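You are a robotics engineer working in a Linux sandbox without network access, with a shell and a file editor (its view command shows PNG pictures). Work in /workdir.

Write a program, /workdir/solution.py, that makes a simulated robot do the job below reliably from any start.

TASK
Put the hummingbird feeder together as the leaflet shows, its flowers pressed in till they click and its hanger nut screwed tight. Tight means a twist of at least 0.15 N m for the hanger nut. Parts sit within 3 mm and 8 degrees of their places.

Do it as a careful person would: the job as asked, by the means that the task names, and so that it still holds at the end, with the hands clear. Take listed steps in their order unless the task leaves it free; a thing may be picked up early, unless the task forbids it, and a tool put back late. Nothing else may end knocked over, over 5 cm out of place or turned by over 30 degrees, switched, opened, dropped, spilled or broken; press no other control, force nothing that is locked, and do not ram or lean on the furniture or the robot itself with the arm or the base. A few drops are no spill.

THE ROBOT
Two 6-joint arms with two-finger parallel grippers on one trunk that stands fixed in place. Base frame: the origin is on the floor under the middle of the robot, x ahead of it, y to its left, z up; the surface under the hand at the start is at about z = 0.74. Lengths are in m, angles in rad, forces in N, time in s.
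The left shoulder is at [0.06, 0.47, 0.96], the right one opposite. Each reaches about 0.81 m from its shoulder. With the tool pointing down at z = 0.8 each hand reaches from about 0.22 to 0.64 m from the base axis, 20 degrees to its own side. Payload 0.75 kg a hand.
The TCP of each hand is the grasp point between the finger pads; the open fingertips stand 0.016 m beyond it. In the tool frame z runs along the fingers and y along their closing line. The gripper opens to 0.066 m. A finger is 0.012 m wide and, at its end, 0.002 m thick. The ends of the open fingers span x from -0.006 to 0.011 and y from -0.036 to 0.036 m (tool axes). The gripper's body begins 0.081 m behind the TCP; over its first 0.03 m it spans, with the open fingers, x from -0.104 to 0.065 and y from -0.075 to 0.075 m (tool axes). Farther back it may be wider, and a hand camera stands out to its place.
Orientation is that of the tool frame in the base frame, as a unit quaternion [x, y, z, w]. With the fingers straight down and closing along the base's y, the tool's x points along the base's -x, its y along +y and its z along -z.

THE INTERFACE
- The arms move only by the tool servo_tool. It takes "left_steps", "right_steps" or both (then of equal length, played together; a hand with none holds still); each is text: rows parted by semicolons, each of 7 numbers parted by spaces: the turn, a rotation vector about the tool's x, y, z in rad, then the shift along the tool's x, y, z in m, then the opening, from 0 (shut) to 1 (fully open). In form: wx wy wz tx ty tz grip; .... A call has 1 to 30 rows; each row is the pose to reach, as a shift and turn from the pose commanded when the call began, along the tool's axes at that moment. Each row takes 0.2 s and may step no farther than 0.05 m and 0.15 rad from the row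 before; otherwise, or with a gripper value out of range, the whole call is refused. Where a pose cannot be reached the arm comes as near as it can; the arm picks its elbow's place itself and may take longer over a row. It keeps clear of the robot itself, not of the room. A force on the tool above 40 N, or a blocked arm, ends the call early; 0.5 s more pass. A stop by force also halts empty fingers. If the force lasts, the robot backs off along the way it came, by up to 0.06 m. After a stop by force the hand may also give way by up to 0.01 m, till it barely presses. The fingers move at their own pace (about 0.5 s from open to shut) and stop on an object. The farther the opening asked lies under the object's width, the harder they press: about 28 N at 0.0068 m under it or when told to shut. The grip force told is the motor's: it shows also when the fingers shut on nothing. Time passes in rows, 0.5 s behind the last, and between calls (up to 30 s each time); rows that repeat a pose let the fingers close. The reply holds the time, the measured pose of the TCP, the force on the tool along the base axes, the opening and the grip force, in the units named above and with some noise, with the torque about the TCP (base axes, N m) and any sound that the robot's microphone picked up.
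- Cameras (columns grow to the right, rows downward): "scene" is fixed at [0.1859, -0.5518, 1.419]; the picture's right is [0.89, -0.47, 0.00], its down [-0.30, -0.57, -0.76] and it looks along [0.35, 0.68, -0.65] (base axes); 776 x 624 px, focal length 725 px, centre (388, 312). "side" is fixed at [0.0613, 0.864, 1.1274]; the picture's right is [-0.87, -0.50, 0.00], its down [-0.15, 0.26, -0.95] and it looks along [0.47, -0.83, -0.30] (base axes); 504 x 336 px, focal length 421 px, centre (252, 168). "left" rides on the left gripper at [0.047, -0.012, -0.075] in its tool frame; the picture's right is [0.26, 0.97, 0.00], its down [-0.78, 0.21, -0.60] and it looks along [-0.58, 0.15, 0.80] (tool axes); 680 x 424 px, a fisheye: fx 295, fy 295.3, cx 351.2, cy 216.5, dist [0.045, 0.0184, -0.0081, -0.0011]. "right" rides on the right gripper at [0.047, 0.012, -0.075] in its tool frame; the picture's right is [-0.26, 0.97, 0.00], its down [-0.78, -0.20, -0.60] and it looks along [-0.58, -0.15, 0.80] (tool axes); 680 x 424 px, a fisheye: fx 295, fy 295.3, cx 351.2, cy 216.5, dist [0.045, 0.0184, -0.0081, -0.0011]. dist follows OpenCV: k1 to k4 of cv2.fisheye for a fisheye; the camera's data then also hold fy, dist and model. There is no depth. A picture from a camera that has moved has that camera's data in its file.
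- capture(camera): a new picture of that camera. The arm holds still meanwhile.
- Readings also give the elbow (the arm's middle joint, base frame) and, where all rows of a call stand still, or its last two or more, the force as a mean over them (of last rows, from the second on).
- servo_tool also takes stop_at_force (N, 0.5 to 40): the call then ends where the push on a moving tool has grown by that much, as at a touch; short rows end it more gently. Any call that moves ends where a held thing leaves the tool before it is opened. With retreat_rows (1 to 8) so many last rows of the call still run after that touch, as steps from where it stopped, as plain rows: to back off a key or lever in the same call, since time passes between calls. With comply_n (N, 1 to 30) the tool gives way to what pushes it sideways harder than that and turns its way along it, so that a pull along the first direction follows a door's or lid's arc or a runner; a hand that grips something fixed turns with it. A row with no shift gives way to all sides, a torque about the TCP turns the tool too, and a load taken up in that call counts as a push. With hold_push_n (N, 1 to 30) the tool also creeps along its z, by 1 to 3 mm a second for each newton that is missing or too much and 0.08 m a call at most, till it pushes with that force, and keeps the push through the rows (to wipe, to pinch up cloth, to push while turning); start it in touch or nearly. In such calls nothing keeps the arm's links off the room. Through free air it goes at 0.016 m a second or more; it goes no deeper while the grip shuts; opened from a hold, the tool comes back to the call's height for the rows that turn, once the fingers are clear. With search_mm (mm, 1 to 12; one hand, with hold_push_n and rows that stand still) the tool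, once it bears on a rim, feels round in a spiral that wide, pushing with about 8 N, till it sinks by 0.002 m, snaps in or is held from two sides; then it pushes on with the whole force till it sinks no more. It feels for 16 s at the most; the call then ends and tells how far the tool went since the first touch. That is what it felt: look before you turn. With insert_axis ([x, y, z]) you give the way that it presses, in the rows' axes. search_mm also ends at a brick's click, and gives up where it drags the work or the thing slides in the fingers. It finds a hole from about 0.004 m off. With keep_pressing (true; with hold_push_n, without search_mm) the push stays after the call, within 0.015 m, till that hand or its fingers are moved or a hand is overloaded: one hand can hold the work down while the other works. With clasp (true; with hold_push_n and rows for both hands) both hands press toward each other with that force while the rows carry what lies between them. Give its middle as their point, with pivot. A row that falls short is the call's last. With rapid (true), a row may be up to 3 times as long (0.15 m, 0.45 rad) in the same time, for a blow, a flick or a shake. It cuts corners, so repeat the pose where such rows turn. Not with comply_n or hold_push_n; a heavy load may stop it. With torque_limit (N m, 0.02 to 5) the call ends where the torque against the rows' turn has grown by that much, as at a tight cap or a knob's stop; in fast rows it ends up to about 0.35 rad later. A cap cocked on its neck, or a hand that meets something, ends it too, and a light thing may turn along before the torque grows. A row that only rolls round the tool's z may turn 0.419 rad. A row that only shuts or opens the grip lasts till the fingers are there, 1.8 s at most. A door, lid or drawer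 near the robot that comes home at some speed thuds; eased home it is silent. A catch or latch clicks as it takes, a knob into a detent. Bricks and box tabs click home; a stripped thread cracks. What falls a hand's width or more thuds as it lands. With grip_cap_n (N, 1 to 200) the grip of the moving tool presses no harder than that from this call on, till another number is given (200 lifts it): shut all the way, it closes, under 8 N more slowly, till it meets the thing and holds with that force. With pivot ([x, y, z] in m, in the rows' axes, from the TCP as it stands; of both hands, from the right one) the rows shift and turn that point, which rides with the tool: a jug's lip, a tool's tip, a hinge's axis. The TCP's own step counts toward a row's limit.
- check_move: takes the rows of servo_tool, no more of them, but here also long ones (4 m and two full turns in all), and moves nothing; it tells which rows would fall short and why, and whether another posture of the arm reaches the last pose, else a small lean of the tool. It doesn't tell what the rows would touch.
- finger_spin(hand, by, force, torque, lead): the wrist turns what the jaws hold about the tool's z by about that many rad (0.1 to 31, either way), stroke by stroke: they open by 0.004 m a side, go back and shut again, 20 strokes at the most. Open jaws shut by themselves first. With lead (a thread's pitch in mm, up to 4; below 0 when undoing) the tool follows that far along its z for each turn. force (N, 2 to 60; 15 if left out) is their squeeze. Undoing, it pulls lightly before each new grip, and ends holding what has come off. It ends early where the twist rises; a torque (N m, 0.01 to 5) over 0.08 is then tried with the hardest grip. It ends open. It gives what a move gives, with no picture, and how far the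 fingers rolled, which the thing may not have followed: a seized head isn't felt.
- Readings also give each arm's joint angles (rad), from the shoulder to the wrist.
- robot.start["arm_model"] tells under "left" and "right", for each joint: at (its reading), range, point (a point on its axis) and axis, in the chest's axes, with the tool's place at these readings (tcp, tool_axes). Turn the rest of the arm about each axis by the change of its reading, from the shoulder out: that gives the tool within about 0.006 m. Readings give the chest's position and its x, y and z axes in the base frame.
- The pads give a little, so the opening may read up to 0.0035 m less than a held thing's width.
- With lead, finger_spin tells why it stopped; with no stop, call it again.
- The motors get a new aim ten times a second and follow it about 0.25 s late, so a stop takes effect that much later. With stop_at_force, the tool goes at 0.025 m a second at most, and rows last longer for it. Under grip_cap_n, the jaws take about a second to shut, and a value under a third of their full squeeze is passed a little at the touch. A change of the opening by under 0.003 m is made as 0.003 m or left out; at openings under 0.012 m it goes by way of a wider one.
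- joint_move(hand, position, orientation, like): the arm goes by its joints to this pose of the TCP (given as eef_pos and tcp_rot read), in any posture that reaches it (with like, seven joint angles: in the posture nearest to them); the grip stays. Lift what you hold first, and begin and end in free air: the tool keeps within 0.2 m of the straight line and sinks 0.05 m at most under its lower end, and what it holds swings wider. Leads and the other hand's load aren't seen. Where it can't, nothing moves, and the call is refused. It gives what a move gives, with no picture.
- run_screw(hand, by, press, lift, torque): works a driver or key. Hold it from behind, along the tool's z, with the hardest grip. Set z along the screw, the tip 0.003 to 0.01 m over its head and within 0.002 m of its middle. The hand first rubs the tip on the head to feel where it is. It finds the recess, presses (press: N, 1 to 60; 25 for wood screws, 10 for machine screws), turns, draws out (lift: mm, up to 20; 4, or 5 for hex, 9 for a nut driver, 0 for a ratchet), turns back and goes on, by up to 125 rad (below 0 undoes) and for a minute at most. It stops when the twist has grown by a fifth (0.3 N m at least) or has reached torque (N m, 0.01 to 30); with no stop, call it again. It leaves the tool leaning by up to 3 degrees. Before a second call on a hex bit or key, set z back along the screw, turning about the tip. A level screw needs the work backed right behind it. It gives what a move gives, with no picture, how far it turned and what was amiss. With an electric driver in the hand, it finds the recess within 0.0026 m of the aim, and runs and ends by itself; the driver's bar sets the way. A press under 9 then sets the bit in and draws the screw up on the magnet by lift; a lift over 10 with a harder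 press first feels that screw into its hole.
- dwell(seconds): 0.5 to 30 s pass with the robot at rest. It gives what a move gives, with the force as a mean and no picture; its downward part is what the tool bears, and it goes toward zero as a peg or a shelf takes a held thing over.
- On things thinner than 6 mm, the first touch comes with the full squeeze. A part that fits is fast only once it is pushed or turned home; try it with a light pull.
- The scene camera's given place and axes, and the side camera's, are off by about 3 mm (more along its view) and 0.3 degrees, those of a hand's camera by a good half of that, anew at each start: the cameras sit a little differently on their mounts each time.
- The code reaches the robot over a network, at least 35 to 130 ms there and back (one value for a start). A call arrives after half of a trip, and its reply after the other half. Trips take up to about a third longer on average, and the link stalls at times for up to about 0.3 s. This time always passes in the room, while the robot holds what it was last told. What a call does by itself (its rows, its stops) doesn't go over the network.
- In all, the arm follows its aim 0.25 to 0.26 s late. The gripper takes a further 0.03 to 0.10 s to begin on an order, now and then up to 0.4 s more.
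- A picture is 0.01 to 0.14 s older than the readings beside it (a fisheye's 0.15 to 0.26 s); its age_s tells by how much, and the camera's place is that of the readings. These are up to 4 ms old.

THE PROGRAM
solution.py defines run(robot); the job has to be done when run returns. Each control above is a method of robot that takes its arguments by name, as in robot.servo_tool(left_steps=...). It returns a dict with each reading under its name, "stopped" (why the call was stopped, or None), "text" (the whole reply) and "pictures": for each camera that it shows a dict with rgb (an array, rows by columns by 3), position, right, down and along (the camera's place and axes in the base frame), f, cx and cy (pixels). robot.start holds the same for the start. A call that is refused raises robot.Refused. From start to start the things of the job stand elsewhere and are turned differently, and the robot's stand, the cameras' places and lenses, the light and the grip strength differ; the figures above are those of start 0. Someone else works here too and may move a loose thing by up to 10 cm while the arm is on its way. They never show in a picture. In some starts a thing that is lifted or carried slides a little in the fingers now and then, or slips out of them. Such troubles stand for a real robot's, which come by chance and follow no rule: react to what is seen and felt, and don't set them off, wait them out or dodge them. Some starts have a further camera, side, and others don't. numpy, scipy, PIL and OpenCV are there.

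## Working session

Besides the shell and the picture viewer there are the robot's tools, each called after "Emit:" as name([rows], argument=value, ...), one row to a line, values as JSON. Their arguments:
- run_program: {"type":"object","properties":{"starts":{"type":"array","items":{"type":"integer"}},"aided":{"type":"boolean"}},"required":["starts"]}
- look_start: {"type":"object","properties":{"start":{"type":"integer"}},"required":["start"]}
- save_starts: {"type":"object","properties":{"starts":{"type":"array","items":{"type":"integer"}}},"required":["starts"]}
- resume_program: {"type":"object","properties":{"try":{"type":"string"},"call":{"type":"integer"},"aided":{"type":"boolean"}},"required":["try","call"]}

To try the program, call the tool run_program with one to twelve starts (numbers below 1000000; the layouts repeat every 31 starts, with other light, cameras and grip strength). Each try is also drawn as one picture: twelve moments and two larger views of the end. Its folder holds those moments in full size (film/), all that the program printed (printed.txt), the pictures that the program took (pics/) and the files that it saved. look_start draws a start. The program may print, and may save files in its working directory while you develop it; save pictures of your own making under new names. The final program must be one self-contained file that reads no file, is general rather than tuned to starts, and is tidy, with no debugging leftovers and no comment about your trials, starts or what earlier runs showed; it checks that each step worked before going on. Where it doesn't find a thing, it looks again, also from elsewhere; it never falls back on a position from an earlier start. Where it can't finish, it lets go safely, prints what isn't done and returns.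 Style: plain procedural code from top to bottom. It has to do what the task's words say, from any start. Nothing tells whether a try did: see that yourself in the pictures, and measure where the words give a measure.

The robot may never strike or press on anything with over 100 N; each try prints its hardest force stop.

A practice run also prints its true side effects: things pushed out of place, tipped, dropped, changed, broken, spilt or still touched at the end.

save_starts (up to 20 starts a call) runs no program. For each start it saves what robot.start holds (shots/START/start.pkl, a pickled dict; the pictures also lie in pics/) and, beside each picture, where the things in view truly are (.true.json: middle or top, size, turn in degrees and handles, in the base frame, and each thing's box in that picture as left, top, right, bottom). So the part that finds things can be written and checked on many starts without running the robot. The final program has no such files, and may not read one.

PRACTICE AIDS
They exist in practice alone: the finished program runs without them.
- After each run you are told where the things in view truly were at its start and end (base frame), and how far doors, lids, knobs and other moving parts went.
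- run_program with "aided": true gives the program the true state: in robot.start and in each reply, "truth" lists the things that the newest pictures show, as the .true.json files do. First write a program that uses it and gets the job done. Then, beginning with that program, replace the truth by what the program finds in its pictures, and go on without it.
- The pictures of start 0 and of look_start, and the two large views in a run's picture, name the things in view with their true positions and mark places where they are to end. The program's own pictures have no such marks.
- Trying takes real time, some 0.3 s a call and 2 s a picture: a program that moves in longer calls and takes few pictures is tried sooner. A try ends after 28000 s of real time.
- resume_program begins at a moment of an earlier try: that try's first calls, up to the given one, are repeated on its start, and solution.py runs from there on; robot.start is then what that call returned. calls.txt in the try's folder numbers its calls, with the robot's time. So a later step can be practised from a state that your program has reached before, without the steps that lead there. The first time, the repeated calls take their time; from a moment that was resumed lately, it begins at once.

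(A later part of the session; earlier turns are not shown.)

```bash
cd /workdir && ls && cat build.sh && wc -l src/*.py && cat src/a_vision.py
```

```text
__pycache__
build.sh
exp
final_041.py
pics
runs
shots
solution.py
src
src_028
src_029
src_035
src_036
start0
tools
view
#!/bin/sh
# ./build.sh final | ./build.sh [job file]
cd /workdir
if [ "$1" = final ]; then cat src/a_vision.py src/b_motion.py src/c_job.py > solution.py
else cat src/a_vision.py src/b_motion.py ${@:-src/c_job.py} src/z_dev.py > solution.py; fi
python3 -m py_compile solution.py && wc -l solution.py
  500 src/a_vision.py
  217 src/b_motion.py
  705 src/c_job.py
  126 src/z_dev.py
 1548 total
"""Assemble the hummingbird feeder: cover, five flowers, ant moat cup, hanger nut.

The arms' readings are some degrees off, so every part is measured in pictures by
fitting its outline, and each hand is steered by what a hand camera sees.
Lengths are in m and angles in rad. A pose is (rotation matrix, position); a part's
origin lies on its axis, at its foot.
"""
import time

import cv2
import numpy as np
from scipy.ndimage import gaussian_filter1d
from scipy.spatial.transform import Rotation

UP = np.array([0.0, 0.0, 1.0])
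DEG = np.pi / 180
FIFTH = 2 * np.pi / 5

# The table, the height at which the hands cross it, and the places that they look at to search it.
TABLE = 0.74
TABLE_X = (0.17, 0.80)
TABLE_Y = (-0.50, 0.62)
CLEAR = 0.92
SPOTS = [np.array([x, y, TABLE]) for x in (0.33, 0.55) for y in (-0.3, -0.1, 0.1, 0.35)]

# The sizes of the parts.
ROD_TOP = 0.098
PORT_RADIUS = 0.0548
PORT_TOP = 0.0142
SLOT_PITCH = 0.047
SLOT_FLOOR = 0.009
FLOWER_TOP = 0.024
FLOWER_MIDDLE = UP * 0.016
NUT_RADIUS = 0.0129
NUT_BODY = 0.016
RADIUS = {"dish": 0.079, "cover": 0.103, "holder": 0.122, "cup": 0.025, "nut": 0.016, "flower": 0.013}
YAW_PERIOD = {"cover": FIFTH, "flower": FIFTH, "nut": np.pi}

# The cover's height on the dish. Over the cover: where a part is seated, and where it touches if it misses.
COVER_SEAT = 0.027
SEAT = {"flower": 0.006, "cup": 0.030, "nut": 0.064}
TOUCH = {"flower": PORT_TOP, "cup": ROD_TOP - COVER_SEAT, "nut": ROD_TOP - COVER_SEAT}

# The tilts at which a loose flower rests, and the slant of the fingers that take one from its side.
LYING = 76 * DEG
RESTS = np.array([0.0, LYING, np.pi])
SLANT = 50 * DEG

# How the parts are gripped, and the twist that tightens the nut (N m).
GRASP_HEIGHT = {"dish": 0.075, "cover": 0.024, "flower": 0.0225, "cup": 0.017, "nut": 0.011, "ring": 0.030}
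GRASP_TILT = {"dish": 0.0, "cover": 0.0, "flower": 0.15, "cup": 0.15, "nut": 0.1}
OPEN = 0.066
OPENING = {"dish": OPEN, "cover": OPEN, "flower": 0.042, "free flower": 0.042, "cup": OPEN, "nut": 0.06, "ring": 0.042}
WIDTHS = {"dish": (0.002, 0.008), "cover": (0.023, 0.037), "flower": (0.017, 0.029), "free flower": (0.011, 0.029),
          "cup": (0.038, 0.056), "nut": (0.02, 0.032)}
TWIST = 0.29

# The arms: half the friction's dead band in the three big joints, points of the tool, a row that stands still.
DEAD_BAND = np.array([0.003, 0.011, 0.005])
PINCH = np.array([0.003, 0.0, 0.009])
TIPS = np.array([0.0, 0.0, 0.016])
STILL = np.zeros(6)

# Where to aim after a miss: outward and to the left in the arm's plane.
RETRIES = np.array([[0, 0, 0], [-1, 0, 0], [0, 1, 0], [0, -1, 0], [1, 0, 0]])


class Unfinished(Exception):
    """A step of the job could not be done."""


# ---------------------------------------------------------------- geometry

def unit(v):
    return v / np.linalg.norm(v, axis=-1, keepdims=True)


def turn(vector):
    return Rotation.from_rotvec(vector).as_matrix()


def turn_vector(matrix):
    return Rotation.from_matrix(matrix).as_rotvec()


def heading(angle):
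    angle = np.asarray(angle, float)
    return np.stack([np.cos(angle), np.sin(angle), 0 * angle], -1)


def bearing(v):
    return np.arctan2(v[1], v[0])


def wrap(angle, period=2 * np.pi):
    return (angle + period / 2) % period - period / 2


def level_pose(position, yaw=0.0):
    return turn(UP * yaw), np.array(position, float)


def compose(a, b):
    return a[0] @ b[0], a[0] @ b[1] + a[1]


def invert(a):
    return a[0].T, -a[0].T @ a[1]


def place(pose, points):
    return np.asarray(points) @ pose[0].T + pose[1]


def flat_distance(a, b):
    return np.linalg.norm((np.asarray(a) - b)[..., :2], axis=-1)


def lean(a, b=UP):
    return np.arccos(np.clip(a @ b, -1, 1))


def level_grid(x_range, y_range, z, step):
    return np.stack(np.meshgrid(np.arange(*x_range, step), np.arange(*y_range, step), [z]), -1).reshape(-1, 3)


def crossing(eyes, points):
    """Where the lines of sight from the eyes through the points meet."""
    across = [np.eye(3) - np.outer(sight, sight) for sight in unit(np.array(points) - eyes)]
    return np.linalg.solve(sum(across), sum(a @ eye for a, eye in zip(across, eyes)))


# ---------------------------------------------------------------- pictures

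def camera_pose(picture):
    axes = np.stack([picture["right"], picture["down"], picture["along"]], 1)
    return Rotation.from_matrix(axes).as_matrix(), np.array(picture["position"], float)


def make_view(picture):
    """Colour channels relative to the grey of the table, with the camera's data."""
    rgb = picture["rgb"].astype(np.float32)
    top = rgb.max(2)
    grey = (top - rgb.min(2) < 0.3 * top) & (top > 70)
    rgb /= np.median(rgb[grey], axis=0) if grey.sum() > 1000 else 150.0
    r, g, b = cv2.split(rgb)
    smooth = cv2.GaussianBlur(rgb, (0, 0), 1.2)
    dark = cv2.morphologyEx(np.uint8(smooth.max(2) < 0.4), cv2.MORPH_OPEN, np.ones((7, 7), np.uint8))
    count, labels, stats, _ = cv2.connectedComponentsWithStats(dark)
    robot_parts = np.isin(labels, [i for i in range(1, count) if stats[i, cv2.CC_STAT_AREA] > 2500])
    axes, eye = camera_pose(picture)
    return {
        "axes": axes,
        "eye": eye,
        "focal": np.array([picture["f"], picture.get("fy", picture["f"])]),
        "centre": np.array([picture["cx"], picture["cy"]]),
        "dist": picture.get("dist"),
        "hidden": cv2.dilate(np.float32(robot_parts), np.ones((7, 7), np.uint8)),
        "light": (r + g + b) / 3,
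        "r": r,
        "red": r - g,
        "warm": r - b,
        "yellow": g - b,
        "petal": g - 0.35 * r - 0.65 * b,
        "rgb": rgb,
    }


def pixels(view, points):
    q = (points - view["eye"]) @ view["axes"]
    if view["dist"] is None:
        return q[..., :2] / np.maximum(q[..., 2:], 1e-3) * view["focal"] + view["centre"]
    radius = np.hypot(q[..., 0], q[..., 1]) + 1e-12
    angle = np.minimum(np.arctan2(radius, q[..., 2]), 1.5)
    bent = angle * np.polyval([*view["dist"][::-1], 1.0], angle ** 2)
    return q[..., :2] * (bent / radius)[..., None] * view["focal"] + view["centre"]


def sample(image, uv, outside=0.0):
    flat = np.clip(uv, -10, 5000).astype(np.float32).reshape(-1, 2)
    padded = np.resize(flat, (-(-len(flat) // 1024), 1024, 2))
    values = cv2.remap(image, padded, None, cv2.INTER_LINEAR, borderValue=float(outside))
    return values.ravel()[:len(flat)].reshape(uv.shape[:-1])


def colour_mask(view, colour):
    """1 where a pixel has the colour, 0 where not."""
    if "is_" + colour not in view:
        r, g, b = cv2.split(cv2.GaussianBlur(view["rgb"], (0, 0), 0.8))
        if colour == "red":
            mask = (r - g > 0.1 * r + 0.03) & (g - b < 0.3 * (r - g))
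        elif colour == "yellow":
            mask = (g - b > 0.5 * g + 0.03) & (g > 0.68 * r)
        else:
            mask = (r - b > 0.22 * r + 0.03) & (g - b > 0.6 * (r - g)) & (r > 0.95 * g)
        view["is_" + colour] = np.float32(mask)
    return view["is_" + colour]


# ---------------------------------------------------------------- outlines of the parts

def circle(radius, z, count, centre=(0.0, 0.0)):
    out = heading((np.arange(count) + 0.5) * 2 * np.pi / count)
    return out * radius + [centre[0], centre[1], z], np.cross(UP, out), out


def segment(a, b, count):
    a, b = np.array(a, float), np.array(b, float)
    return a + (b - a) * (np.arange(count)[:, None] + 0.5) / count, np.tile(unit(b - a), (count, 1))


def crease(points, tangents, outward, eye, keep=None):
    """Points of a sharp edge with the direction across it, as seen from the eye."""
    across = unit(np.cross(tangents, points - eye))
    across *= np.where((across * outward).sum(1) < 0, -1, 1)[:, None]
    return (points, across) if keep is None else (points[keep], across[keep])


def rim(radius, z, count, eye, side=0, centre=(0.0, 0.0)):
    """A round edge: all of it (side 0), the half that faces the eye (1) or the far half (-1)."""
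    points, tangents, out = circle(radius, z, count, centre)
    return crease(points, tangents, out, eye, side * (unit(eye - points) * out).sum(1) >= 0.03 * abs(side))


def tube(points, tangents, radius, eye):
    """Both flanks of a round bar."""
    sight = points - eye
    sight -= tangents * (sight * tangents).sum(1, keepdims=True)
    sine = np.minimum(radius / np.linalg.norm(sight, axis=1, keepdims=True), 0.99)
    side = unit(np.cross(tangents, sight)) * np.sqrt(1 - sine ** 2)
    across = np.vstack([side - unit(sight) * sine, -side - unit(sight) * sine])
    return np.vstack([points, points]) + radius * across, across


def petal_radius(angle):
    return 0.01192 + 0.00159 * np.cos(5 * angle)


def unhidden(edges, eye, is_solid):
    """Those points of the edges past which the eye sees the background and not the part itself."""
    points, across = (np.vstack(part) for part in zip(*edges))
    past = (points + across * 0.0007)[:, None] + unit(points - eye)[:, None] * np.linspace(-0.045, 0.045, 91)[:, None]
    clear = ~is_solid(*np.moveaxis(past, -1, 0)).any(1)
    return points[clear], across[clear]


def in_flower(x, y, z):
    flare = np.clip((z - 0.018) / 0.0043, 0, 1)
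    width = 0.00865 + (petal_radius(np.arctan2(y, x)) - 0.00865) * flare
    return (z > 0) & (z < FLOWER_TOP) & (np.hypot(x, y) < np.where(z < 0.0094, 0.0035, width))


def in_nut(x, y, z):
    width = np.interp(z, [NUT_BODY, 0.02, 0.023, 0.024], [NUT_RADIUS, 0.004, 0.004, 0])
    body = (z > NUT_BODY - 0.001) & (np.hypot(x, y) < width)
    return body | (np.hypot(np.hypot(x, z - 0.037) - 0.014, y) < 0.0018)


def flower_outline(eye, with_stem):
    angle = np.arange(50) * FIFTH / 10
    points = heading(angle) * petal_radius(angle)[:, None] + UP * FLOWER_TOP
    tangents = unit(np.roll(points, -1, 0) - np.roll(points, 1, 0))
    out = np.cross(tangents, UP)
    points[((eye - points) * out).sum(1) > 0, 2] -= 0.0017
    edges = [crease(points, tangents, out, eye), rim(0.00865, 0.0094, 28, eye),
             tube(*segment(UP * 0.0105, UP * 0.017, 4), 0.00865, eye)]
    if with_stem:
        edges += [rim(0.003, 0.0, 14, eye), tube(*segment(UP * 0.001, UP * 0.008, 5), 0.004, eye)]
    return [(unhidden(edges, eye, in_flower), "petal", 1), (rim(0.00135, 0.0169, 8, eye), "light", -1)]


def nut_outline(eye):
    """From above the brass flank mirrors the table, so that only the shoulder shows an edge."""
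    angle = np.linspace(-0.9, np.pi + 0.9, 26)
    out = np.stack([np.cos(angle), 0 * angle, np.sin(angle)], 1)
    edges = [tube(out * 0.014 + UP * 0.037, np.cross([0, 1.0, 0], out), 0.0017, eye)]
    if lean(unit(eye)) < 0.6:
        edges += [rim(NUT_RADIUS, NUT_BODY, 60, eye)]
    else:
        edges += [rim(NUT_RADIUS, NUT_BODY, 40, eye, -1), rim(NUT_RADIUS, 0.0, 40, eye, 1),
                  tube(*segment(UP * 0.002, UP * 0.012, 5), NUT_RADIUS, eye)]
    return [(unhidden(edges, eye, in_nut), "yellow", 1)]


def cover_outline(eye):
    edges = [(tube(*circle(0.1003, 0.0075, 60)[:2], 0.0022, eye), "red", 1),
             (rim(0.0839, 0.0086, 60, eye, -1), "red", 1)]
    for k in range(5):
        out = heading((k + 0.5) * FIFTH)
        edges += [(rim(0.00436, 0.0119, 12, eye, 0, heading(k * FIFTH) * PORT_RADIUS), "red", -1),
                  (tube(*segment(out * 0.087 + UP * 0.0074, out * 0.096 + UP * 0.0074, 4), 0.0019, eye), "red", 1)]
    return edges


def dish_outline(eye):
    tip = crease(*circle(0.0018, ROD_TOP, 12), eye)
    far = (tip[0] * eye)[:, :2].sum(1) < -0.7 * 0.0018 * np.linalg.norm(eye[:2])
    return [(rim(0.0785, 0.0341, 90, eye), "light", 1), (rim(0.0522, -0.0005, 40, eye), "light", -1),
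            (tube(*segment(UP * 0.04, UP * 0.094, 18), 0.0026, eye), "warm", 1),
            ((tip[0][far], tip[1][far]), "warm", 1)]


def cup_outline(eye):
    return [(rim(0.0245, 0.026, 40, eye, -1), "red", 1), (rim(0.0219, 0.026, 40, eye), "r", -1),
            (rim(0.0233, 0.0033, 40, eye, 1), "red", 1),
            (tube(*segment(UP * 0.006, UP * 0.014, 3), 0.0237, eye), "red", 1),
            (tube(*segment(UP * 0.015, UP * 0.024, 3), 0.0242, eye), "red", 1),
            (rim(0.00784, 0.028, 16, eye), "r", 1), (rim(0.00322, 0.028, 10, eye), "r", -1)]


def holder_outline(eye):
    edges = []
    for axis, half, count in ((heading(0), 0.025, 10), (heading(np.pi / 2), 0.119, 36)):
        for out in (axis, -axis):
            middle, along = out * (0.144 - half), np.cross(UP, out) * half
            foot, top = (crease(*segment(middle - along + UP * z, middle + along + UP * z, count), out, eye)
                         for z in (0.0, 0.018))
            facing = (eye - middle) @ out
            edges.append((foot if facing > 0 else top, "warm", 1))
            if facing > 0.03:
                edges.append((top, "r", 1))
    return edges


def fingers_outline(eye):
    corners = np.array([[-0.02046, 0.0382, -0.04], [-0.0016, 0.0331, 0.0132],
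                        [0.00905, 0.03585, 0.0138], [0.0144, 0.04625, -0.012]])
    edges = []
    for side in (1, -1):
        a, b, c, d = corners * [1, side, 1]
        edges += [(crease(*segment(a, b, 24), [0, -side, 0], eye), "light", -1),
                  (crease(*segment(c, d, 16), [0, side, 1], eye), "light", -1)]
    return edges


def outline(kind, eye):
    """The edges of a part in its own frame: (points, across), channel, and 1 if the channel falls across them."""
    if kind in ("flower", "free flower"):
        return flower_outline(eye, with_stem=kind == "free flower")
    return {"nut": nut_outline, "cover": cover_outline, "dish": dish_outline, "cup": cup_outline,
            "holder": holder_outline, "fingers": fingers_outline}[kind](eye)


# ---------------------------------------------------------------- fitting outlines to pictures

def measure_edges(view, kind, pose, window):
    """For the outline's points in view: where they are, and how many pixels off the picture has the edge."""
    edges = outline(kind, place(invert(pose), view["eye"]))
    points = place(pose, np.vstack([e[0][0] for e in edges]))
    across = np.vstack([e[0][1] for e in edges]) @ pose[0].T
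    scale = np.linalg.norm(points - view["eye"], axis=1) / view["focal"][0]
    uv = pixels(view, points)
    step = pixels(view, points + across * scale[:, None]) - uv
    steps = np.arange(-window - 2, window + 2.01, 0.5)
    lines = uv[:, None] + steps[:, None] * step[:, None]
    bundle = lines + np.array([-1, 0, 1])[:, None, None, None] * (step[:, ::-1] * [1, -1])[:, None]
    profile = np.zeros(lines.shape[:2])
    first = 0
    for (part, _), channel, sign in edges:
        if len(part):
            rows = slice(first, first + len(part))
            profile[rows] = -sign * sample(view[channel], bundle[:, rows]).mean(0)
            first += len(part)
    slope = 2 * gaussian_filter1d(profile, 1.2, axis=1, order=1, mode="nearest")
    hidden = sample(view["hidden"], lines + 2 * np.sign(lines - view["centre"]), 1.0) > 0.1
    slope[hidden] = 0
    i = np.arange(len(points))
    k = np.argmax((slope * np.exp(-0.35 * (steps / window) ** 2))[:, 3:-3], 1) + 3
    for _ in range(2):
        k = k + (slope[i, k + 1] > slope[i, k]) - 1 * (slope[i, k - 1] > slope[i, k])
    a, b, c = slope[i, k - 1], slope[i, k], slope[i, k + 1]
    offset = steps[k] + 0.5 * np.clip(0.5 * (a - c) / np.minimum(a - 2 * b + c, -1e-9), -1, 1)
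    shown = ~hidden[:, len(steps) // 2]
    found = shown & (b > 0.02) & (a > 0) & (c > 0)
    return points, across / scale[:, None], offset, found, shown


def fit(view, kind, guess, slack, windows=(10, 6, 4, 3, 2, 2), pivot=None):
    """Fit a part's outline, starting at the guess.

    slack tells how far off the guess may be: tilt, yaw, sideways, height. The tilt is about the pivot.
    Gives the pose, the change that led to it, the share of the outline that agrees and the share in view.
    """
    pivot = guess[1] if pivot is None else pivot
    prior = np.diag(1 / np.array(slack, float)[[0, 0, 1, 2, 2, 3]] ** 2)
    change, pose = np.zeros(6), guess
    for window in windows:
        points, across, offset, found, shown = measure_edges(view, kind, pose, window)
        rows = np.column_stack([np.cross(points - pivot, across)[:, :2],
                                np.cross(points - pose[1], across) @ pose[0][:, 2], across])[found]
        step = np.zeros(6)
        for spread in max(0.5, window / 4) * np.array([4, 3, 2, 1.5, 1, 1, 1]):
            weighted = rows.T / (1 + ((offset[found] - rows @ step) / spread) ** 2) / max(0.7, window / 4) ** 2
            step = np.linalg.solve(weighted @ rows + prior, weighted @ offset[found] - prior @ change)
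        change += step
        tilt = turn([change[0], change[1], 0])
        pose = tilt @ guess[0] @ turn(UP * change[2]), pivot + tilt @ (guess[1] + change[3:] - pivot)
    agree = (abs(offset[found] - rows @ step) < max(1.0, window / 3)).sum()
    return {"pose": pose, "guess": guess, "change": change, "shown": shown.mean(), "votes": agree - 0.3 * shown.sum(),
            "score": agree / (shown.sum() + 0.25 * (~shown).sum() + 5)}


def fit_any_yaw(view, kind, guess, slack, windows=(16, 10, 6, 4, 3, 2, 2), pivot=None):
    period = YAW_PERIOD.get(kind)
    yaws = [0.0] if period is None else np.arange(6) * period / 6
    starts = [(guess[0] @ turn(UP * yaw), guess[1]) for yaw in yaws]
    fits = [fit(view, kind, start, slack, windows, pivot) for start in starts]
    return max(fits, key=lambda result: result["votes"])


def tumbled(middle, yaw, tilt):
    """The pose of a flower that is tilted so that its stem points toward the yaw."""
    axes = turn(UP * yaw) @ turn([0, -tilt, 0])
    return axes, middle - axes @ FLOWER_MIDDLE


def fit_fallen(view, middle):
    """Fit a flower that may lie any way round. Of two poses with the same outline, the natural rest is taken."""
    def fit_from(start):
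        axes, eye = compose(invert(start), (view["axes"], view["eye"]))
        result = fit(dict(view, axes=axes, eye=eye), "free flower", level_pose(np.zeros(3)), (0.3, 0.3, 0.01, 0.01),
                     search_windows(view, "flower", start[1]), FLOWER_MIDDLE)
        return dict(result, pose=compose(start, result["pose"]))

    def merit(result):
        return result["score"] - 0.2 * abs(RESTS - lean(result["pose"][0][:, 2])).min()

    starts = [tumbled(middle, yaw, tilt) for yaw in np.arange(0, 360, 24) * DEG for tilt in (*RESTS, 2.3)]
    return fit_from(max(map(fit_from, starts), key=merit)["pose"])


def search_pattern(kind):
    """The part's colour, points that should show it, points around that shouldn't, and the grid step."""
    if kind == "cover":
        inner = np.vstack([circle(r, 0.012, n)[0] for r, n in ((0.03, 6), (0.075, 14))])
        return "red", inner, circle(0.118, 0.005, 16)[0], 0.008
    if kind == "cup":
        inner = np.vstack([circle(0.019, z, 8)[0] for z in (0.008, 0.026)])
        return "red", inner, circle(0.04, 0.014, 14)[0], 0.004
    if kind == "nut":
        inner = np.vstack([circle(0.009, z, 6)[0] for z in (0.004, 0.013)])
        return "brass", inner, np.vstack([circle(r, 0.006, 10)[0] for r in (0.024, 0.034)]), 0.003
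    if kind == "flower":
        return "yellow", circle(0.006, 0.009, 8)[0], circle(0.024, 0.009, 10)[0], 0.003
    if kind == "dish":
        around = np.vstack([circle(r, z, 6)[0] for r, z in ((0.016, 0.05), (0.016, 0.08), (0.035, 0.02))])
        return "brass", segment(UP * 0.037, UP * 0.095, 10)[0], around, 0.002
    x = np.linspace(-0.108, 0.108, 7)
    inner = [[u, v, 0.018] for u in x for v in (-0.016, 0.016)]
    sides = [[u, v, 0.009] for u in x for v in (-0.048, 0.048)]
    ends = [[u, v, 0.009] for u in (-0.14, 0.14) for v in (-0.015, 0, 0.015)]
    return "brass", np.array(inner), np.array(sides + ends), 0.008


def candidates(view, kind, z, near, within, avoid=(), most=5):
    """Level poses at height z at which the picture has a patch of the part's colour and size."""
    colour, inner, around, step = search_pattern(kind)
    mask = colour_mask(view, colour)
    grid = level_grid(TABLE_X, TABLE_Y, z, step)
    grid = grid[flat_distance(grid, near) < within]
    for centre, radius in avoid:
        grid = grid[flat_distance(grid, centre) > radius]
    close = cv2.dilate(mask, np.ones((25, 25) if kind in ("cover", "holder") else (5, 5), np.uint8))
    grid = grid[sample(close, pixels(view, grid + UP * inner[:, 2].mean())) > 0]
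    if not len(grid):
        return []
    likely = np.where(view["hidden"] > 0, np.float32(0.3), mask)
    yaws = np.arange(0, 180, 10) * DEG if kind == "holder" else [0.0]
    scores = np.array([sample(likely, pixels(view, grid[:, None] + inner @ turn(UP * yaw).T), 0.3).mean(1)
                       - sample(likely, pixels(view, grid[:, None] + around @ turn(UP * yaw).T), 0.3).mean(1)
                       for yaw in yaws])
    best, poses = scores.max(0), []
    while len(poses) < most and best.max() > 0.3:
        i = np.argmax(best)
        poses.append(level_pose(grid[i], yaws[np.argmax(scores[:, i])]))
        best[flat_distance(grid, grid[i]) < min(RADIUS[kind], 0.04)] = -1
    return sorted(poses, key=lambda pose: flat_distance(pose[1], near)) if kind == "flower" else poses


def search_windows(view, kind, position):
    size = RADIUS[kind] * view["focal"][0] / np.linalg.norm(position - view["eye"])
    return np.maximum(2, np.round(min(0.3 * size, 20) * np.array([1, 0.7, 0.45, 0.3, 0.2, 0.1, 0.1])))


def is_sane(result, doubt):
    return (np.hypot(*result["change"][:2]) < 2.5 * doubt[0] + 0.02 and abs(result["change"][5]) < 3 * doubt[1] + 0.008
            and result["shown"] > 0.3)


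def find(view, kind, z, doubt, near=np.zeros(3), within=2.0, avoid=()):
    """The best fit of a part that stands level at height z, or None. doubt: the camera's tilt and height error."""
    best = None
    for guess in candidates(view, kind, z, near, within, avoid):
        slack = (doubt[0], 0.3, 0.03, doubt[1])
        result = fit_any_yaw(view, kind, guess, slack, search_windows(view, kind, guess[1]), view.get("pivot"))
        if is_sane(result, doubt) and (best is None or result["score"] > best["score"]):
            best = result
        if best is not None and best["score"] > 0.75:
            break
    return best if best is not None and best["score"] > 0.45 else None
```

```bash
cd /workdir && cat src/b_motion.py && cat src/z_dev.py
```

```text
# ---------------------------------------------------------------- the hands

def make_hand(robot, name):
    """All that is known of a hand. Its read pose is corrected by a tilt and a lift that pictures tell."""
    hand = {"robot": robot, "name": name, "side": 1 if name == "left" else -1, "opening": OPEN,
            "tilt": np.zeros(3), "lift": 0.0, "slack": np.zeros(3), "clicked": False}
    hand["shoulder"] = np.array(robot.start["chest position"]) + [0.06, 0.47 * hand["side"], 0.0]
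    note(hand, robot.start)
    hand["given mount"] = hand["mount"] = compose(invert(hand["pose"]), camera_pose(robot.start["pictures"][name]))
    return hand


def read(hand, key):
    return np.array(hand["reading"][hand["name"] + "_" + key], float)


def note(hand, reading):
    hand["reading"] = reading
    hand["pose"] = Rotation.from_quat(read(hand, "tcp_rot")).as_matrix(), read(hand, "eef_pos")
    return reading


def arm_plane(hand):
    return turn(UP * bearing(read(hand, "elbow") - hand["shoulder"]))


def tool(hand):
    return turn(arm_plane(hand) @ hand["tilt"]) @ hand["pose"][0], hand["pose"][1] + UP * hand["lift"]


def tool_at(point, yaw, tilt, grasp=PINCH):
    """The tool's pose with its grasp point there, the fingers leaning toward the yaw by the tilt."""
    axes = turn(UP * yaw) @ turn([0, -tilt, 0]) @ np.diag([-1.0, 1.0, -1.0])
    return axes, np.asarray(point) - axes @ grasp


def yaw_of(pose):
    """The yaw of a tool's pose, as tool_at takes it."""
    return bearing(-pose[0][:, 0])


def shifted(pose, by):
    return pose[0], pose[1] + by


def wrist(hand, pose):
    return pose[1] - 0.2 * pose[0][:, 2] - hand["shoulder"]


def arm_angles(hand, pose):
    """The turn of the shoulder, its dip and the bend of the elbow."""
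    w = wrist(hand, pose)
    half = np.arccos(min(np.linalg.norm(w) / 0.606, 0.999))
    return np.array([bearing(w), -np.arcsin(unit(w)[2]) - half, 2 * half])


def strain(hand, pose):
    """How awkward a pose is: over 1 the arm is stretched, the wrist straight or the gripper close to the trunk."""
    span, angles = np.linalg.norm(wrist(hand, pose)), arm_angles(hand, pose)
    forearm = heading(angles[0]) * np.cos(angles[1] + angles[2]) - UP * np.sin(angles[1] + angles[2])
    back = place(pose, [[0.08, 0.075, -0.1], [0.08, -0.075, -0.1]])[:, 0].min()
    excess = [(span - 0.55) / 0.04, (0.75 - lean(pose[0][:, 2], forearm)) / 0.45, (0.16 - back) / 0.02]
    return (np.maximum(0.0, excess) ** 2).sum()


def outward(hand, point):
    return bearing(np.asarray(point) - hand["shoulder"])


def view_pose(hand, point, distance=0.17):
    """An easy pose in which the fingers point at the point from that distance."""
    options = [(strain(hand, pose) + (tilt - 0.15) ** 2 + 0.3 * yaw ** 2, pose)
               for tilt in np.arange(0, 40, 3) * DEG for yaw in np.array([0, 20, 40]) * DEG * hand["side"]
               for pose in [tool_at(point, outward(hand, point) + yaw, tilt, UP * distance / np.cos(tilt))]]
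    return min(options, key=lambda option: option[0])[1]


def play(hand, rows, **options):
    """Run the rows. A joint that has moved is left at that edge of its friction's dead band."""
    before = arm_angles(hand, hand["pose"])
    text = "; ".join(" ".join(f"{value:.5f}" for value in (*row, hand["opening"] / OPEN)) for row in rows)
    reply = note(hand, hand["robot"].servo_tool(**{hand["name"] + "_steps": text}, **options))
    moved = arm_angles(hand, hand["pose"]) - before
    hand["slack"] = np.where(abs(moved) > 0.003, DEAD_BAND * np.sign(moved), hand["slack"])
    hand["clicked"] |= "snap" in reply["text"] or "click" in reply["text"]
    return reply


def take_up(hand, wanted):
    """The extra joint turns that cross the friction's dead band, and the row that makes them."""
    extra = np.where(abs(wanted) > 0.0015, DEAD_BAND * np.sign(wanted) - hand["slack"], 0.0)
    axes, position = hand["pose"]
    across = arm_plane(hand)[:, 1]
    joints = (UP, hand["shoulder"]), (across, hand["shoulder"]), (across, read(hand, "elbow"))
    twists = [np.concatenate([axis @ axes, np.cross(axis, position - point) @ axes]) for axis, point in joints]
    return extra, extra @ twists


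def move(hand, pose, step=0.03, rest=0):
    """Go straight to the pose. The rows count from where the tool is read, which takes up the arm's sag."""
    while True:
        start, now = hand["pose"], tool(hand)
        way = np.concatenate([turn_vector(now[0].T @ pose[0]), (pose[1] - now[1]) @ start[0]])
        count = int(max(np.linalg.norm(way[:3]) / 0.11, np.linalg.norm(way[3:]) / step)) + 1
        rows = [way * min(k / count, 1) for k in range(1, min(count + rest, 30) + 1)]
        wanted = arm_angles(hand, compose(start, (turn(rows[-1][:3]), rows[-1][3:]))) - arm_angles(hand, start)
        extra, row = take_up(hand, wanted)
        hand["slack"] = np.clip(hand["slack"] + wanted + extra, -DEAD_BAND, DEAD_BAND)
        reply = play(hand, np.array(rows) + row)
        if count <= 30 or reply["stopped"]:
            return not reply["stopped"]


def descend(hand, pose, point, sideways=0.001):
    """Lower a point of the tool to its place in that pose, in steps that each also put it right sideways.

    The steps all go down, so that the shoulder's friction keeps its side. After an overshoot they begin anew.
    """
    for step in range(18):
        error = place(pose, point) - place(tool(hand), point)
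        height, off = -error[2], flat_distance(error, 0.0) / sideways
        if step < 9 and height < (-0.001 if off > 2 else -0.002):
            height = 0.012
        elif height < (0.001 if off < 1 else -0.001):
            break
        else:
            height = min(height - 0.0007, height * (0.3 if off < 1 else 0.5), 0.012)
        if not move(hand, shifted(pose, UP * height), 0.01, 1):
            return False
    return True


def set_grip(hand, width):
    hand["opening"] = width
    play(hand, [STILL] * 3)
    return float(read(hand, "gripper_width"))


def travel(hand, pose, height):
    """Go to the pose by way of that height."""
    start = tool(hand)
    stops = [shifted(p, UP * (height - p[1][2])) for p in (start, pose) if p[1][2] < height - 0.01]
    return all(move(hand, stop, 0.025) for stop in stops + [pose])


# ---------------------------------------------------------------- looking

def look(hand):
    time.sleep(0.4)
    hand["view"] = view = make_view(hand["robot"].capture(camera=hand["name"])["pictures"][hand["name"]])
    hand["pose"] = compose((view["axes"], view["eye"]), invert(hand["given mount"]))
    return aim_view(hand, view)


def aim_view(hand, view):
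    pose = tool(hand)
    view["axes"], view["eye"] = compose(pose, hand["mount"])
    view["pivot"] = pose[1]
    return view


def calibrate_mount(hand, view):
    """Find how the camera sits on the hand from the edges of the open fingers."""
    own = dict(view, axes=hand["mount"][0], eye=hand["mount"][1], hidden=np.zeros_like(view["hidden"]))
    slack = (0.003, 0.003, 0.0015, 0.002)
    result = fit(own, "fingers", level_pose(np.zeros(3)), slack, (16, 12, 8, 5, 3, 2, 2), own["eye"])
    if result["score"] > 0.4:
        hand["mount"] = compose(invert(result["pose"]), hand["mount"])
    aim_view(hand, view)


def levelled(result):
    return result["guess"][0] @ turn(UP * result["change"][2]), result["guess"][1] + result["change"][3:]


def correct(hand, view, result):
    """A big part that stands level at a known height tells how the hand is off. Gives the part's pose."""
    hand["tilt"] = hand["tilt"] - arm_plane(hand).T @ (result["change"][:3] * [1, 1, 0])
    hand["lift"] -= result["change"][5]
    aim_view(hand, view)
    return shifted(levelled(result), -UP * result["change"][5])


def sight(hand, kind, expected, view=None, within=0.14, avoid=()):
    """Where the hand's camera sees a part at rest that is expected at about that pose; None if it doesn't."""
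    view = look(hand) if view is None else view
    if kind == "free flower":
        result = fit(view, kind, expected, (0.001, 0.1, 0.015, 0.015), (24, 18, 12, 8, 5, 3, 2, 2))
        return result["pose"] if result["score"] > 0.35 else None
    big = kind in ("dish", "cover")
    doubt, least = ((0.04, 0.004), 0.3) if big else ((0.001, 0.004), 0.42)
    slack, windows = (doubt[0], 0.3, 0.03, doubt[1]), search_windows(view, kind, expected[1])
    result = fit(view, kind, expected, slack, windows, view["pivot"])
    if result["score"] < 0.65 or not is_sane(result, doubt):
        others = [fit_any_yaw(view, kind, expected, slack, windows, view["pivot"]),
                  find(view, kind, expected[1][2], doubt, expected[1], within, avoid)]
        result = max((other for other in others if other and is_sane(other, doubt) and other["score"] > least),
                     key=lambda other: other["score"], default=None)
    if not result:
        return None
    return correct(hand, view, result) if big else levelled(result)


def without(view, colour):
    """The view with everything of that colour taken as hidden."""
    return dict(view, hidden=np.maximum(view["hidden"], cv2.dilate(colour_mask(view, colour), np.ones((3, 3)))))


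def creep_axis(hand, inward):
    return [round(float(v), 4) for v in hand["pose"][0].T @ unit(-UP - inward * arm_plane(hand)[:, 0])]


def press(hand, force, rows=8, inward=0.45, row=STILL, **options):
    """Creep down till the tool pushes with that force. The soft arm pushes straight down if it aims a little inward."""
    return play(hand, [row] * rows, hold_push_n=force, insert_axis=creep_axis(hand, inward), **options)


# ================================================================ DEV ONLY
import pickle as _pk, time as _time, traceback as _tb
np.set_printoptions(precision=1, suppress=True, linewidth=170)
_LOG, _VIEWS, _TRUTH = [], [], {}
_N = [0]
_print = print
_OUT = []
def print(*a, **k):
    import io; b = io.StringIO(); _print(*a, file=b, **k); _OUT.append(b.getvalue())
    t = b.getvalue()
    if globals().get('VERBOSE') or not t.startswith(('#', '  ', '==', 'A ', 'B ', 'C ', 'D ', 'E ')) or 'left the tool' in t or 'FAILED' in t or 'push_flower' in t: _print(t[:300] if 'Traceback' not in t else t, end='' if t[:300].endswith('\n') else '\n')
class _Proxy:
    def __init__(s, r): s._r = r; s.start = r.start; s.Refused = r.Refused; s._note('start', {}, r.start)
    def _note(s, k, a, d):
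        for c, p in d.get('pictures', {}).items(): p['tag'] = '%03d_%s' % (_N[0], c)
        e = {x: v for x, v in d.items() if x != 'pictures'}
        e['pics'] = {c: {x: v for x, v in p.items() if x != 'rgb'} for c, p in d.get('pictures', {}).items()}
        _LOG.append((k, a, e))
        if d.get('truth'):
            _TRUTH.clear()
            for t in d['truth']: _TRUTH.setdefault(t['name'], []).append(t)
        extra = [l for l in d.get('text', '').split('\n') if not l.startswith(('clock', 'left_', 'right_', 'chest', 'truth')) and 'joints allow' not in l]
        if k not in ('start', 'capture') and (d.get('stopped') or any(extra)): print('   [%d %s] %s' % (_N[0], k, ' | '.join(extra)[:400]))
    def __getattr__(s, k):
        def f(**a):
            d = getattr(s._r, k)(**a); _N[0] += 1; s._note(k, a, d); return d
        return f
_make_view, _fit = make_view, fit
def make_view(picture):
    v = _make_view(picture); v['dev'] = {'rgb': picture['rgb'], 'tag': picture.get('tag'), 'fits': {}}; _VIEWS.append(v['dev']); return v
def fit(view, kind, guess, *a, **k):
    r = _fit(view, kind, guess, *a, **k)
    fits = view['dev']['fits']; uv0 = pixels(view, r['pose'][1]); key = (kind, int(uv0[0] // 60), int(uv0[1] // 60)) if kind == 'flower' else kind
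    if key not in fits or fits[key]['score'] < r['score'] + 0.03:
        pts, ac, off, found, shown = measure_edges(view, kind, r['pose'], 2)
        fits[key] = {'score': r['score'], 'uv': pixels(view, pts), 'ok': found & (abs(off) < 1), 'shown': shown, 'kind': kind, 'pose': r['pose'], 'cam': (view['axes'], view['eye'])}
    return r
def tr(name, near=None):
    ts = _TRUTH.get(name, [])
    if near is not None: ts = sorted(ts, key=lambda t: np.linalg.norm(np.array(t['centre']) - near))[:1]
    return ' '.join('%s c%s foot%.3f yaw%.0f tilt%s' % (name, t['centre'], t['foot_top_z'][0], t['yaw'], t['tilt']) for t in ts)
def st(hand, tag=''):
    p = tool(hand)
    print('#%d %s %s t%.0f tcp%s tilt%s lift%.1f F%s w%.1f' % (_N[0], tag, hand['name'], hand['reading']['clock'], p[1] * 1e3, hand['tilt'] / DEG, hand['lift'] * 1e3, read(hand, 'contact_force'), read(hand, 'gripper_width') * 1e3))
def save_state(name, hands, world):
    _pk.dump(([{k: v for k, v in h.items() if k not in ('robot', 'view')} for h in hands], world), open(name + '.pkl', 'wb')); print('== state', name, 'at call', _N[0])
def load_state(path, robot):
    hands, world = _pk.load(open(path, 'rb'))
    world.setdefault('filled', [])
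    for h in hands:
        h['robot'] = robot; h.setdefault('opening', h.get('grip', 1) * 0.066); h.setdefault('slack', np.zeros(3)); h.setdefault('clicked', False)
        if 'left_eef_pos' in robot.start: note(h, robot.start)
        else: note(h, h['reading'])
    return hands, world
_NAMES = {'dish': 'feeder dish', 'cover': 'feeder cover', 'cup': 'ant moat cup', 'nut': 'hanger nut', 'flower': 'flower port', 'holder': 'flower holder'}
_KIND = [None]
def _true(kind, near):
    ts = sorted(_TRUTH.get(_NAMES[kind], []), key=lambda t: np.linalg.norm(np.array(t['centre']) - near))
    return ts[0] if ts else None
def _tstr(kind, near):
    t = _true(kind, near)
    return 'true none' if not t else 'true %s tilt%s' % (np.array([*t['centre'][:2], t['foot_top_z'][0]]) * 1e3, t['tilt'])
def _wrap(name, after, before=None):
    if name not in globals(): return
    f = globals()[name]
    def g(*a, **k):
        if before: before(*a, **k)
        r = f(*a, **k); after(r, *a, **k); return r
    globals()[name] = g
def _score(kind):
    return ' '.join('%.2f' % f['score'] for f in _VIEWS[-1]['fits'].values() if f['kind'].endswith(kind))
def _rel(hand, kind, seat):
    """estimated and true offset of the held part from its seat, in the arm's plane"""
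    p = held_pose(hand); A = arm_plane(hand); t = _true(kind, p[1]); c = _true('dish' if kind == 'cover' else 'cover', seat)
    s = 'est %s tilt %.1f' % ((p[1] - seat) @ A * 1e3, lean(p[0][:, 2]) / DEG)
    if t and c:
        q = np.array(c['centre'])
        if kind == 'flower': q = min(q + heading((c['yaw'] - 18) * DEG + np.arange(5) * FIFTH) * PORT_RADIUS, key=lambda x: flat_distance(x, t['centre']))
        d = np.array(t['centre']) - q; d[2] = t['foot_top_z'][0] - seat[2]
        s += ' true %s tilt %s ERR %s %s' % (d @ A * 1e3, t['tilt'], kind, (p[1] - seat - d) @ A * 1e3)
    return s
_wrap('locate', lambda r, hands, world, kind, *a: print('#%d locate %s %s %s sc %s %s lift %.1f tilt %s' % (_N[0], kind, r[0]['name'], r[1][1] * 1e3, _score(kind), _tstr(kind, r[1][1]), r[0]['lift'] * 1e3, r[0]['tilt'][:2] / DEG)))
_wrap('is_seated', lambda r, view, world, kind, port=0: print('   seated?', kind, port, r, _score(kind)))
_wrap('push_flower', lambda r, *a: print('#%d push_flower' % _N[0], r))
_wrap('reach', lambda r, hand, kind, part, axes: print('#%d  reach %s tilt %.0f %s sc %s' % (_N[0], kind, lean(-axes[:, 2]) / DEG, 'FAILED' if r is None else place(invert(tool(hand)), grasp_point(kind, r)) * 1e3, _score(kind))))
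def _refit_before(hand, kind, view=None): hand['dev held'] = hand['grasped']; _KIND[0] = kind
_wrap('refit', lambda r, hand, kind, view=None: print('#%d  refit %s w%.1f %s d%s rot%s sc %s / cover %s' % (_N[0], kind, read(hand, 'gripper_width') * 1e3, r, (hand['held'][1] - hand['dev held'][1]) * 1e3, turn_vector(hand['held'][0] @ hand['dev held'][0].T) / DEG, _score(kind), _score('cover'))), _refit_before)
_wrap('lower_onto', lambda r, hand, seat, yaw, touch: print('#%d  lowered %s %s end %s' % (_N[0], _KIND[0], r, (held_pose(hand)[1] - seat) @ arm_plane(hand) * 1e3)), lambda hand, seat, yaw, touch: print('#%d  hover %s' % (_N[0], _rel(hand, _KIND[0], seat))))
def _fl(p): return '%s tilt %.0f stem %.0f %s' % (place(p, UP * .012) * 1e3, lean(p[0][:, 2]) / DEG, bearing(-p[0][:, 2]) / DEG, _tstr('flower', place(p, UP * .012)))
_wrap('find_fallen', lambda r, *a: print('F#%d found' % _N[0], 'none' if r[0] is None else r[0]['name'] + ' ' + _fl(r[1])))
_wrap('grasp', lambda r, hand, kind, part, axes: kind == 'free flower' and print('F#%d grasp %s w%.1f yaw %.0f tilt %.0f F%s' % (_N[0], r, read(hand, 'gripper_width') * 1e3, yaw_of((axes,)) / DEG, np.arcsin(axes[2, 0]) / -DEG, read(hand, 'contact_force')), _tstr('flower', tool(hand)[1])))
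_wrap('lay_down', lambda r, hand, spot, facing: print('F#%d laid yaw %.0f tilt %.0f' % (_N[0], yaw_of(tool(hand)) / DEG, np.arcsin(tool(hand)[0][2, 0]) / -DEG), _tstr('flower', spot)))
def _yaws():
    y = [(_true(k, 0) or {}).get('yaw', np.nan) for k in ('nut', 'dish')]
    return 'rel %.0f dish %.0f' % (wrap(y[0] - y[1], 360), y[1])
def _roll_after(r, hand, angle, step, **o):
    if o: print('#%d   roll %.2f j7 %.2f z%.1f Fz %.1f Tz %.2f w%.1f g%.0f' % (_N[0], angle, read(hand, 'joint angles')[6], tool(hand)[1][2] * 1e3, read(hand, 'contact_force')[2], read(hand, 'torque')[2], read(hand, 'gripper_width') * 1e3, read(hand, 'gripper_force')))
_wrap('roll', _roll_after)
_wrap('measure_nut', lambda r, hand, nut, facing: print('#%d  nut %s sc %s %s %s' % (_N[0], None if r is None else '%s yaw %.0f/%s' % (r[1] * 1e3, bearing(r[0][:, 0]) / DEG % 180, (_true('nut', 0) or {}).get('yaw', 0) % 180), _score('nut'), _tstr('nut', nut[1]), _yaws())))
for _n in ('survey', 'fit_cover', 'fit_flowers', 'fit_on_rod', 'screw_nut'):
    _wrap(_n, lambda r, hands, world, *a, _n=_n: (world.__setitem__('dev stage', _n + ''.join(a)), save_state(_n + ''.join(a), hands, world)))
def _probe(r, hands, world):
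    if not PROBE or not _TRUTH: return
    hand = choose_hand(hands, world["cover"][1]); facing = outward(hand, world["cover"][1])
    print('PROBE start', _yaws())
    nut = measure_nut(hand, approach_nut(hand, world, facing), facing)
    if nut is None: return
    grip_ring(hand, nut, facing); press(hand, 28); s = ''
    for k in range(9):
        play(hand, [[0, 0, 0.04, 0, 0, 0]] * 2, hold_push_n=28)
        y = _yaws().split(); s += ' %.2f/%s/%s' % (read(hand, 'torque')[2], y[1], y[3])
        if read(hand, 'torque')[2] > 0.5: break
    print('PROBE', s); let_go(hand, 0.042); rise(hand, 0.06)
PROBE = True
_wrap('screw_nut', _probe)
_run = run
def run(robot):
    try:
        p = _Proxy(robot); _run(p)
        if robot.start.get('truth'): p.capture(camera='scene'); print('END', _yaws())
    except Exception: print(_tb.format_exc())
    _pk.dump(_LOG, open('log.pkl', 'wb'))
    _pk.dump([{k: v for k, v in d.items() if k != 'rgb'} for d in _VIEWS], open('fits.pkl', 'wb'))
    open('dev.txt', 'w').write(''.join(_OUT))
```

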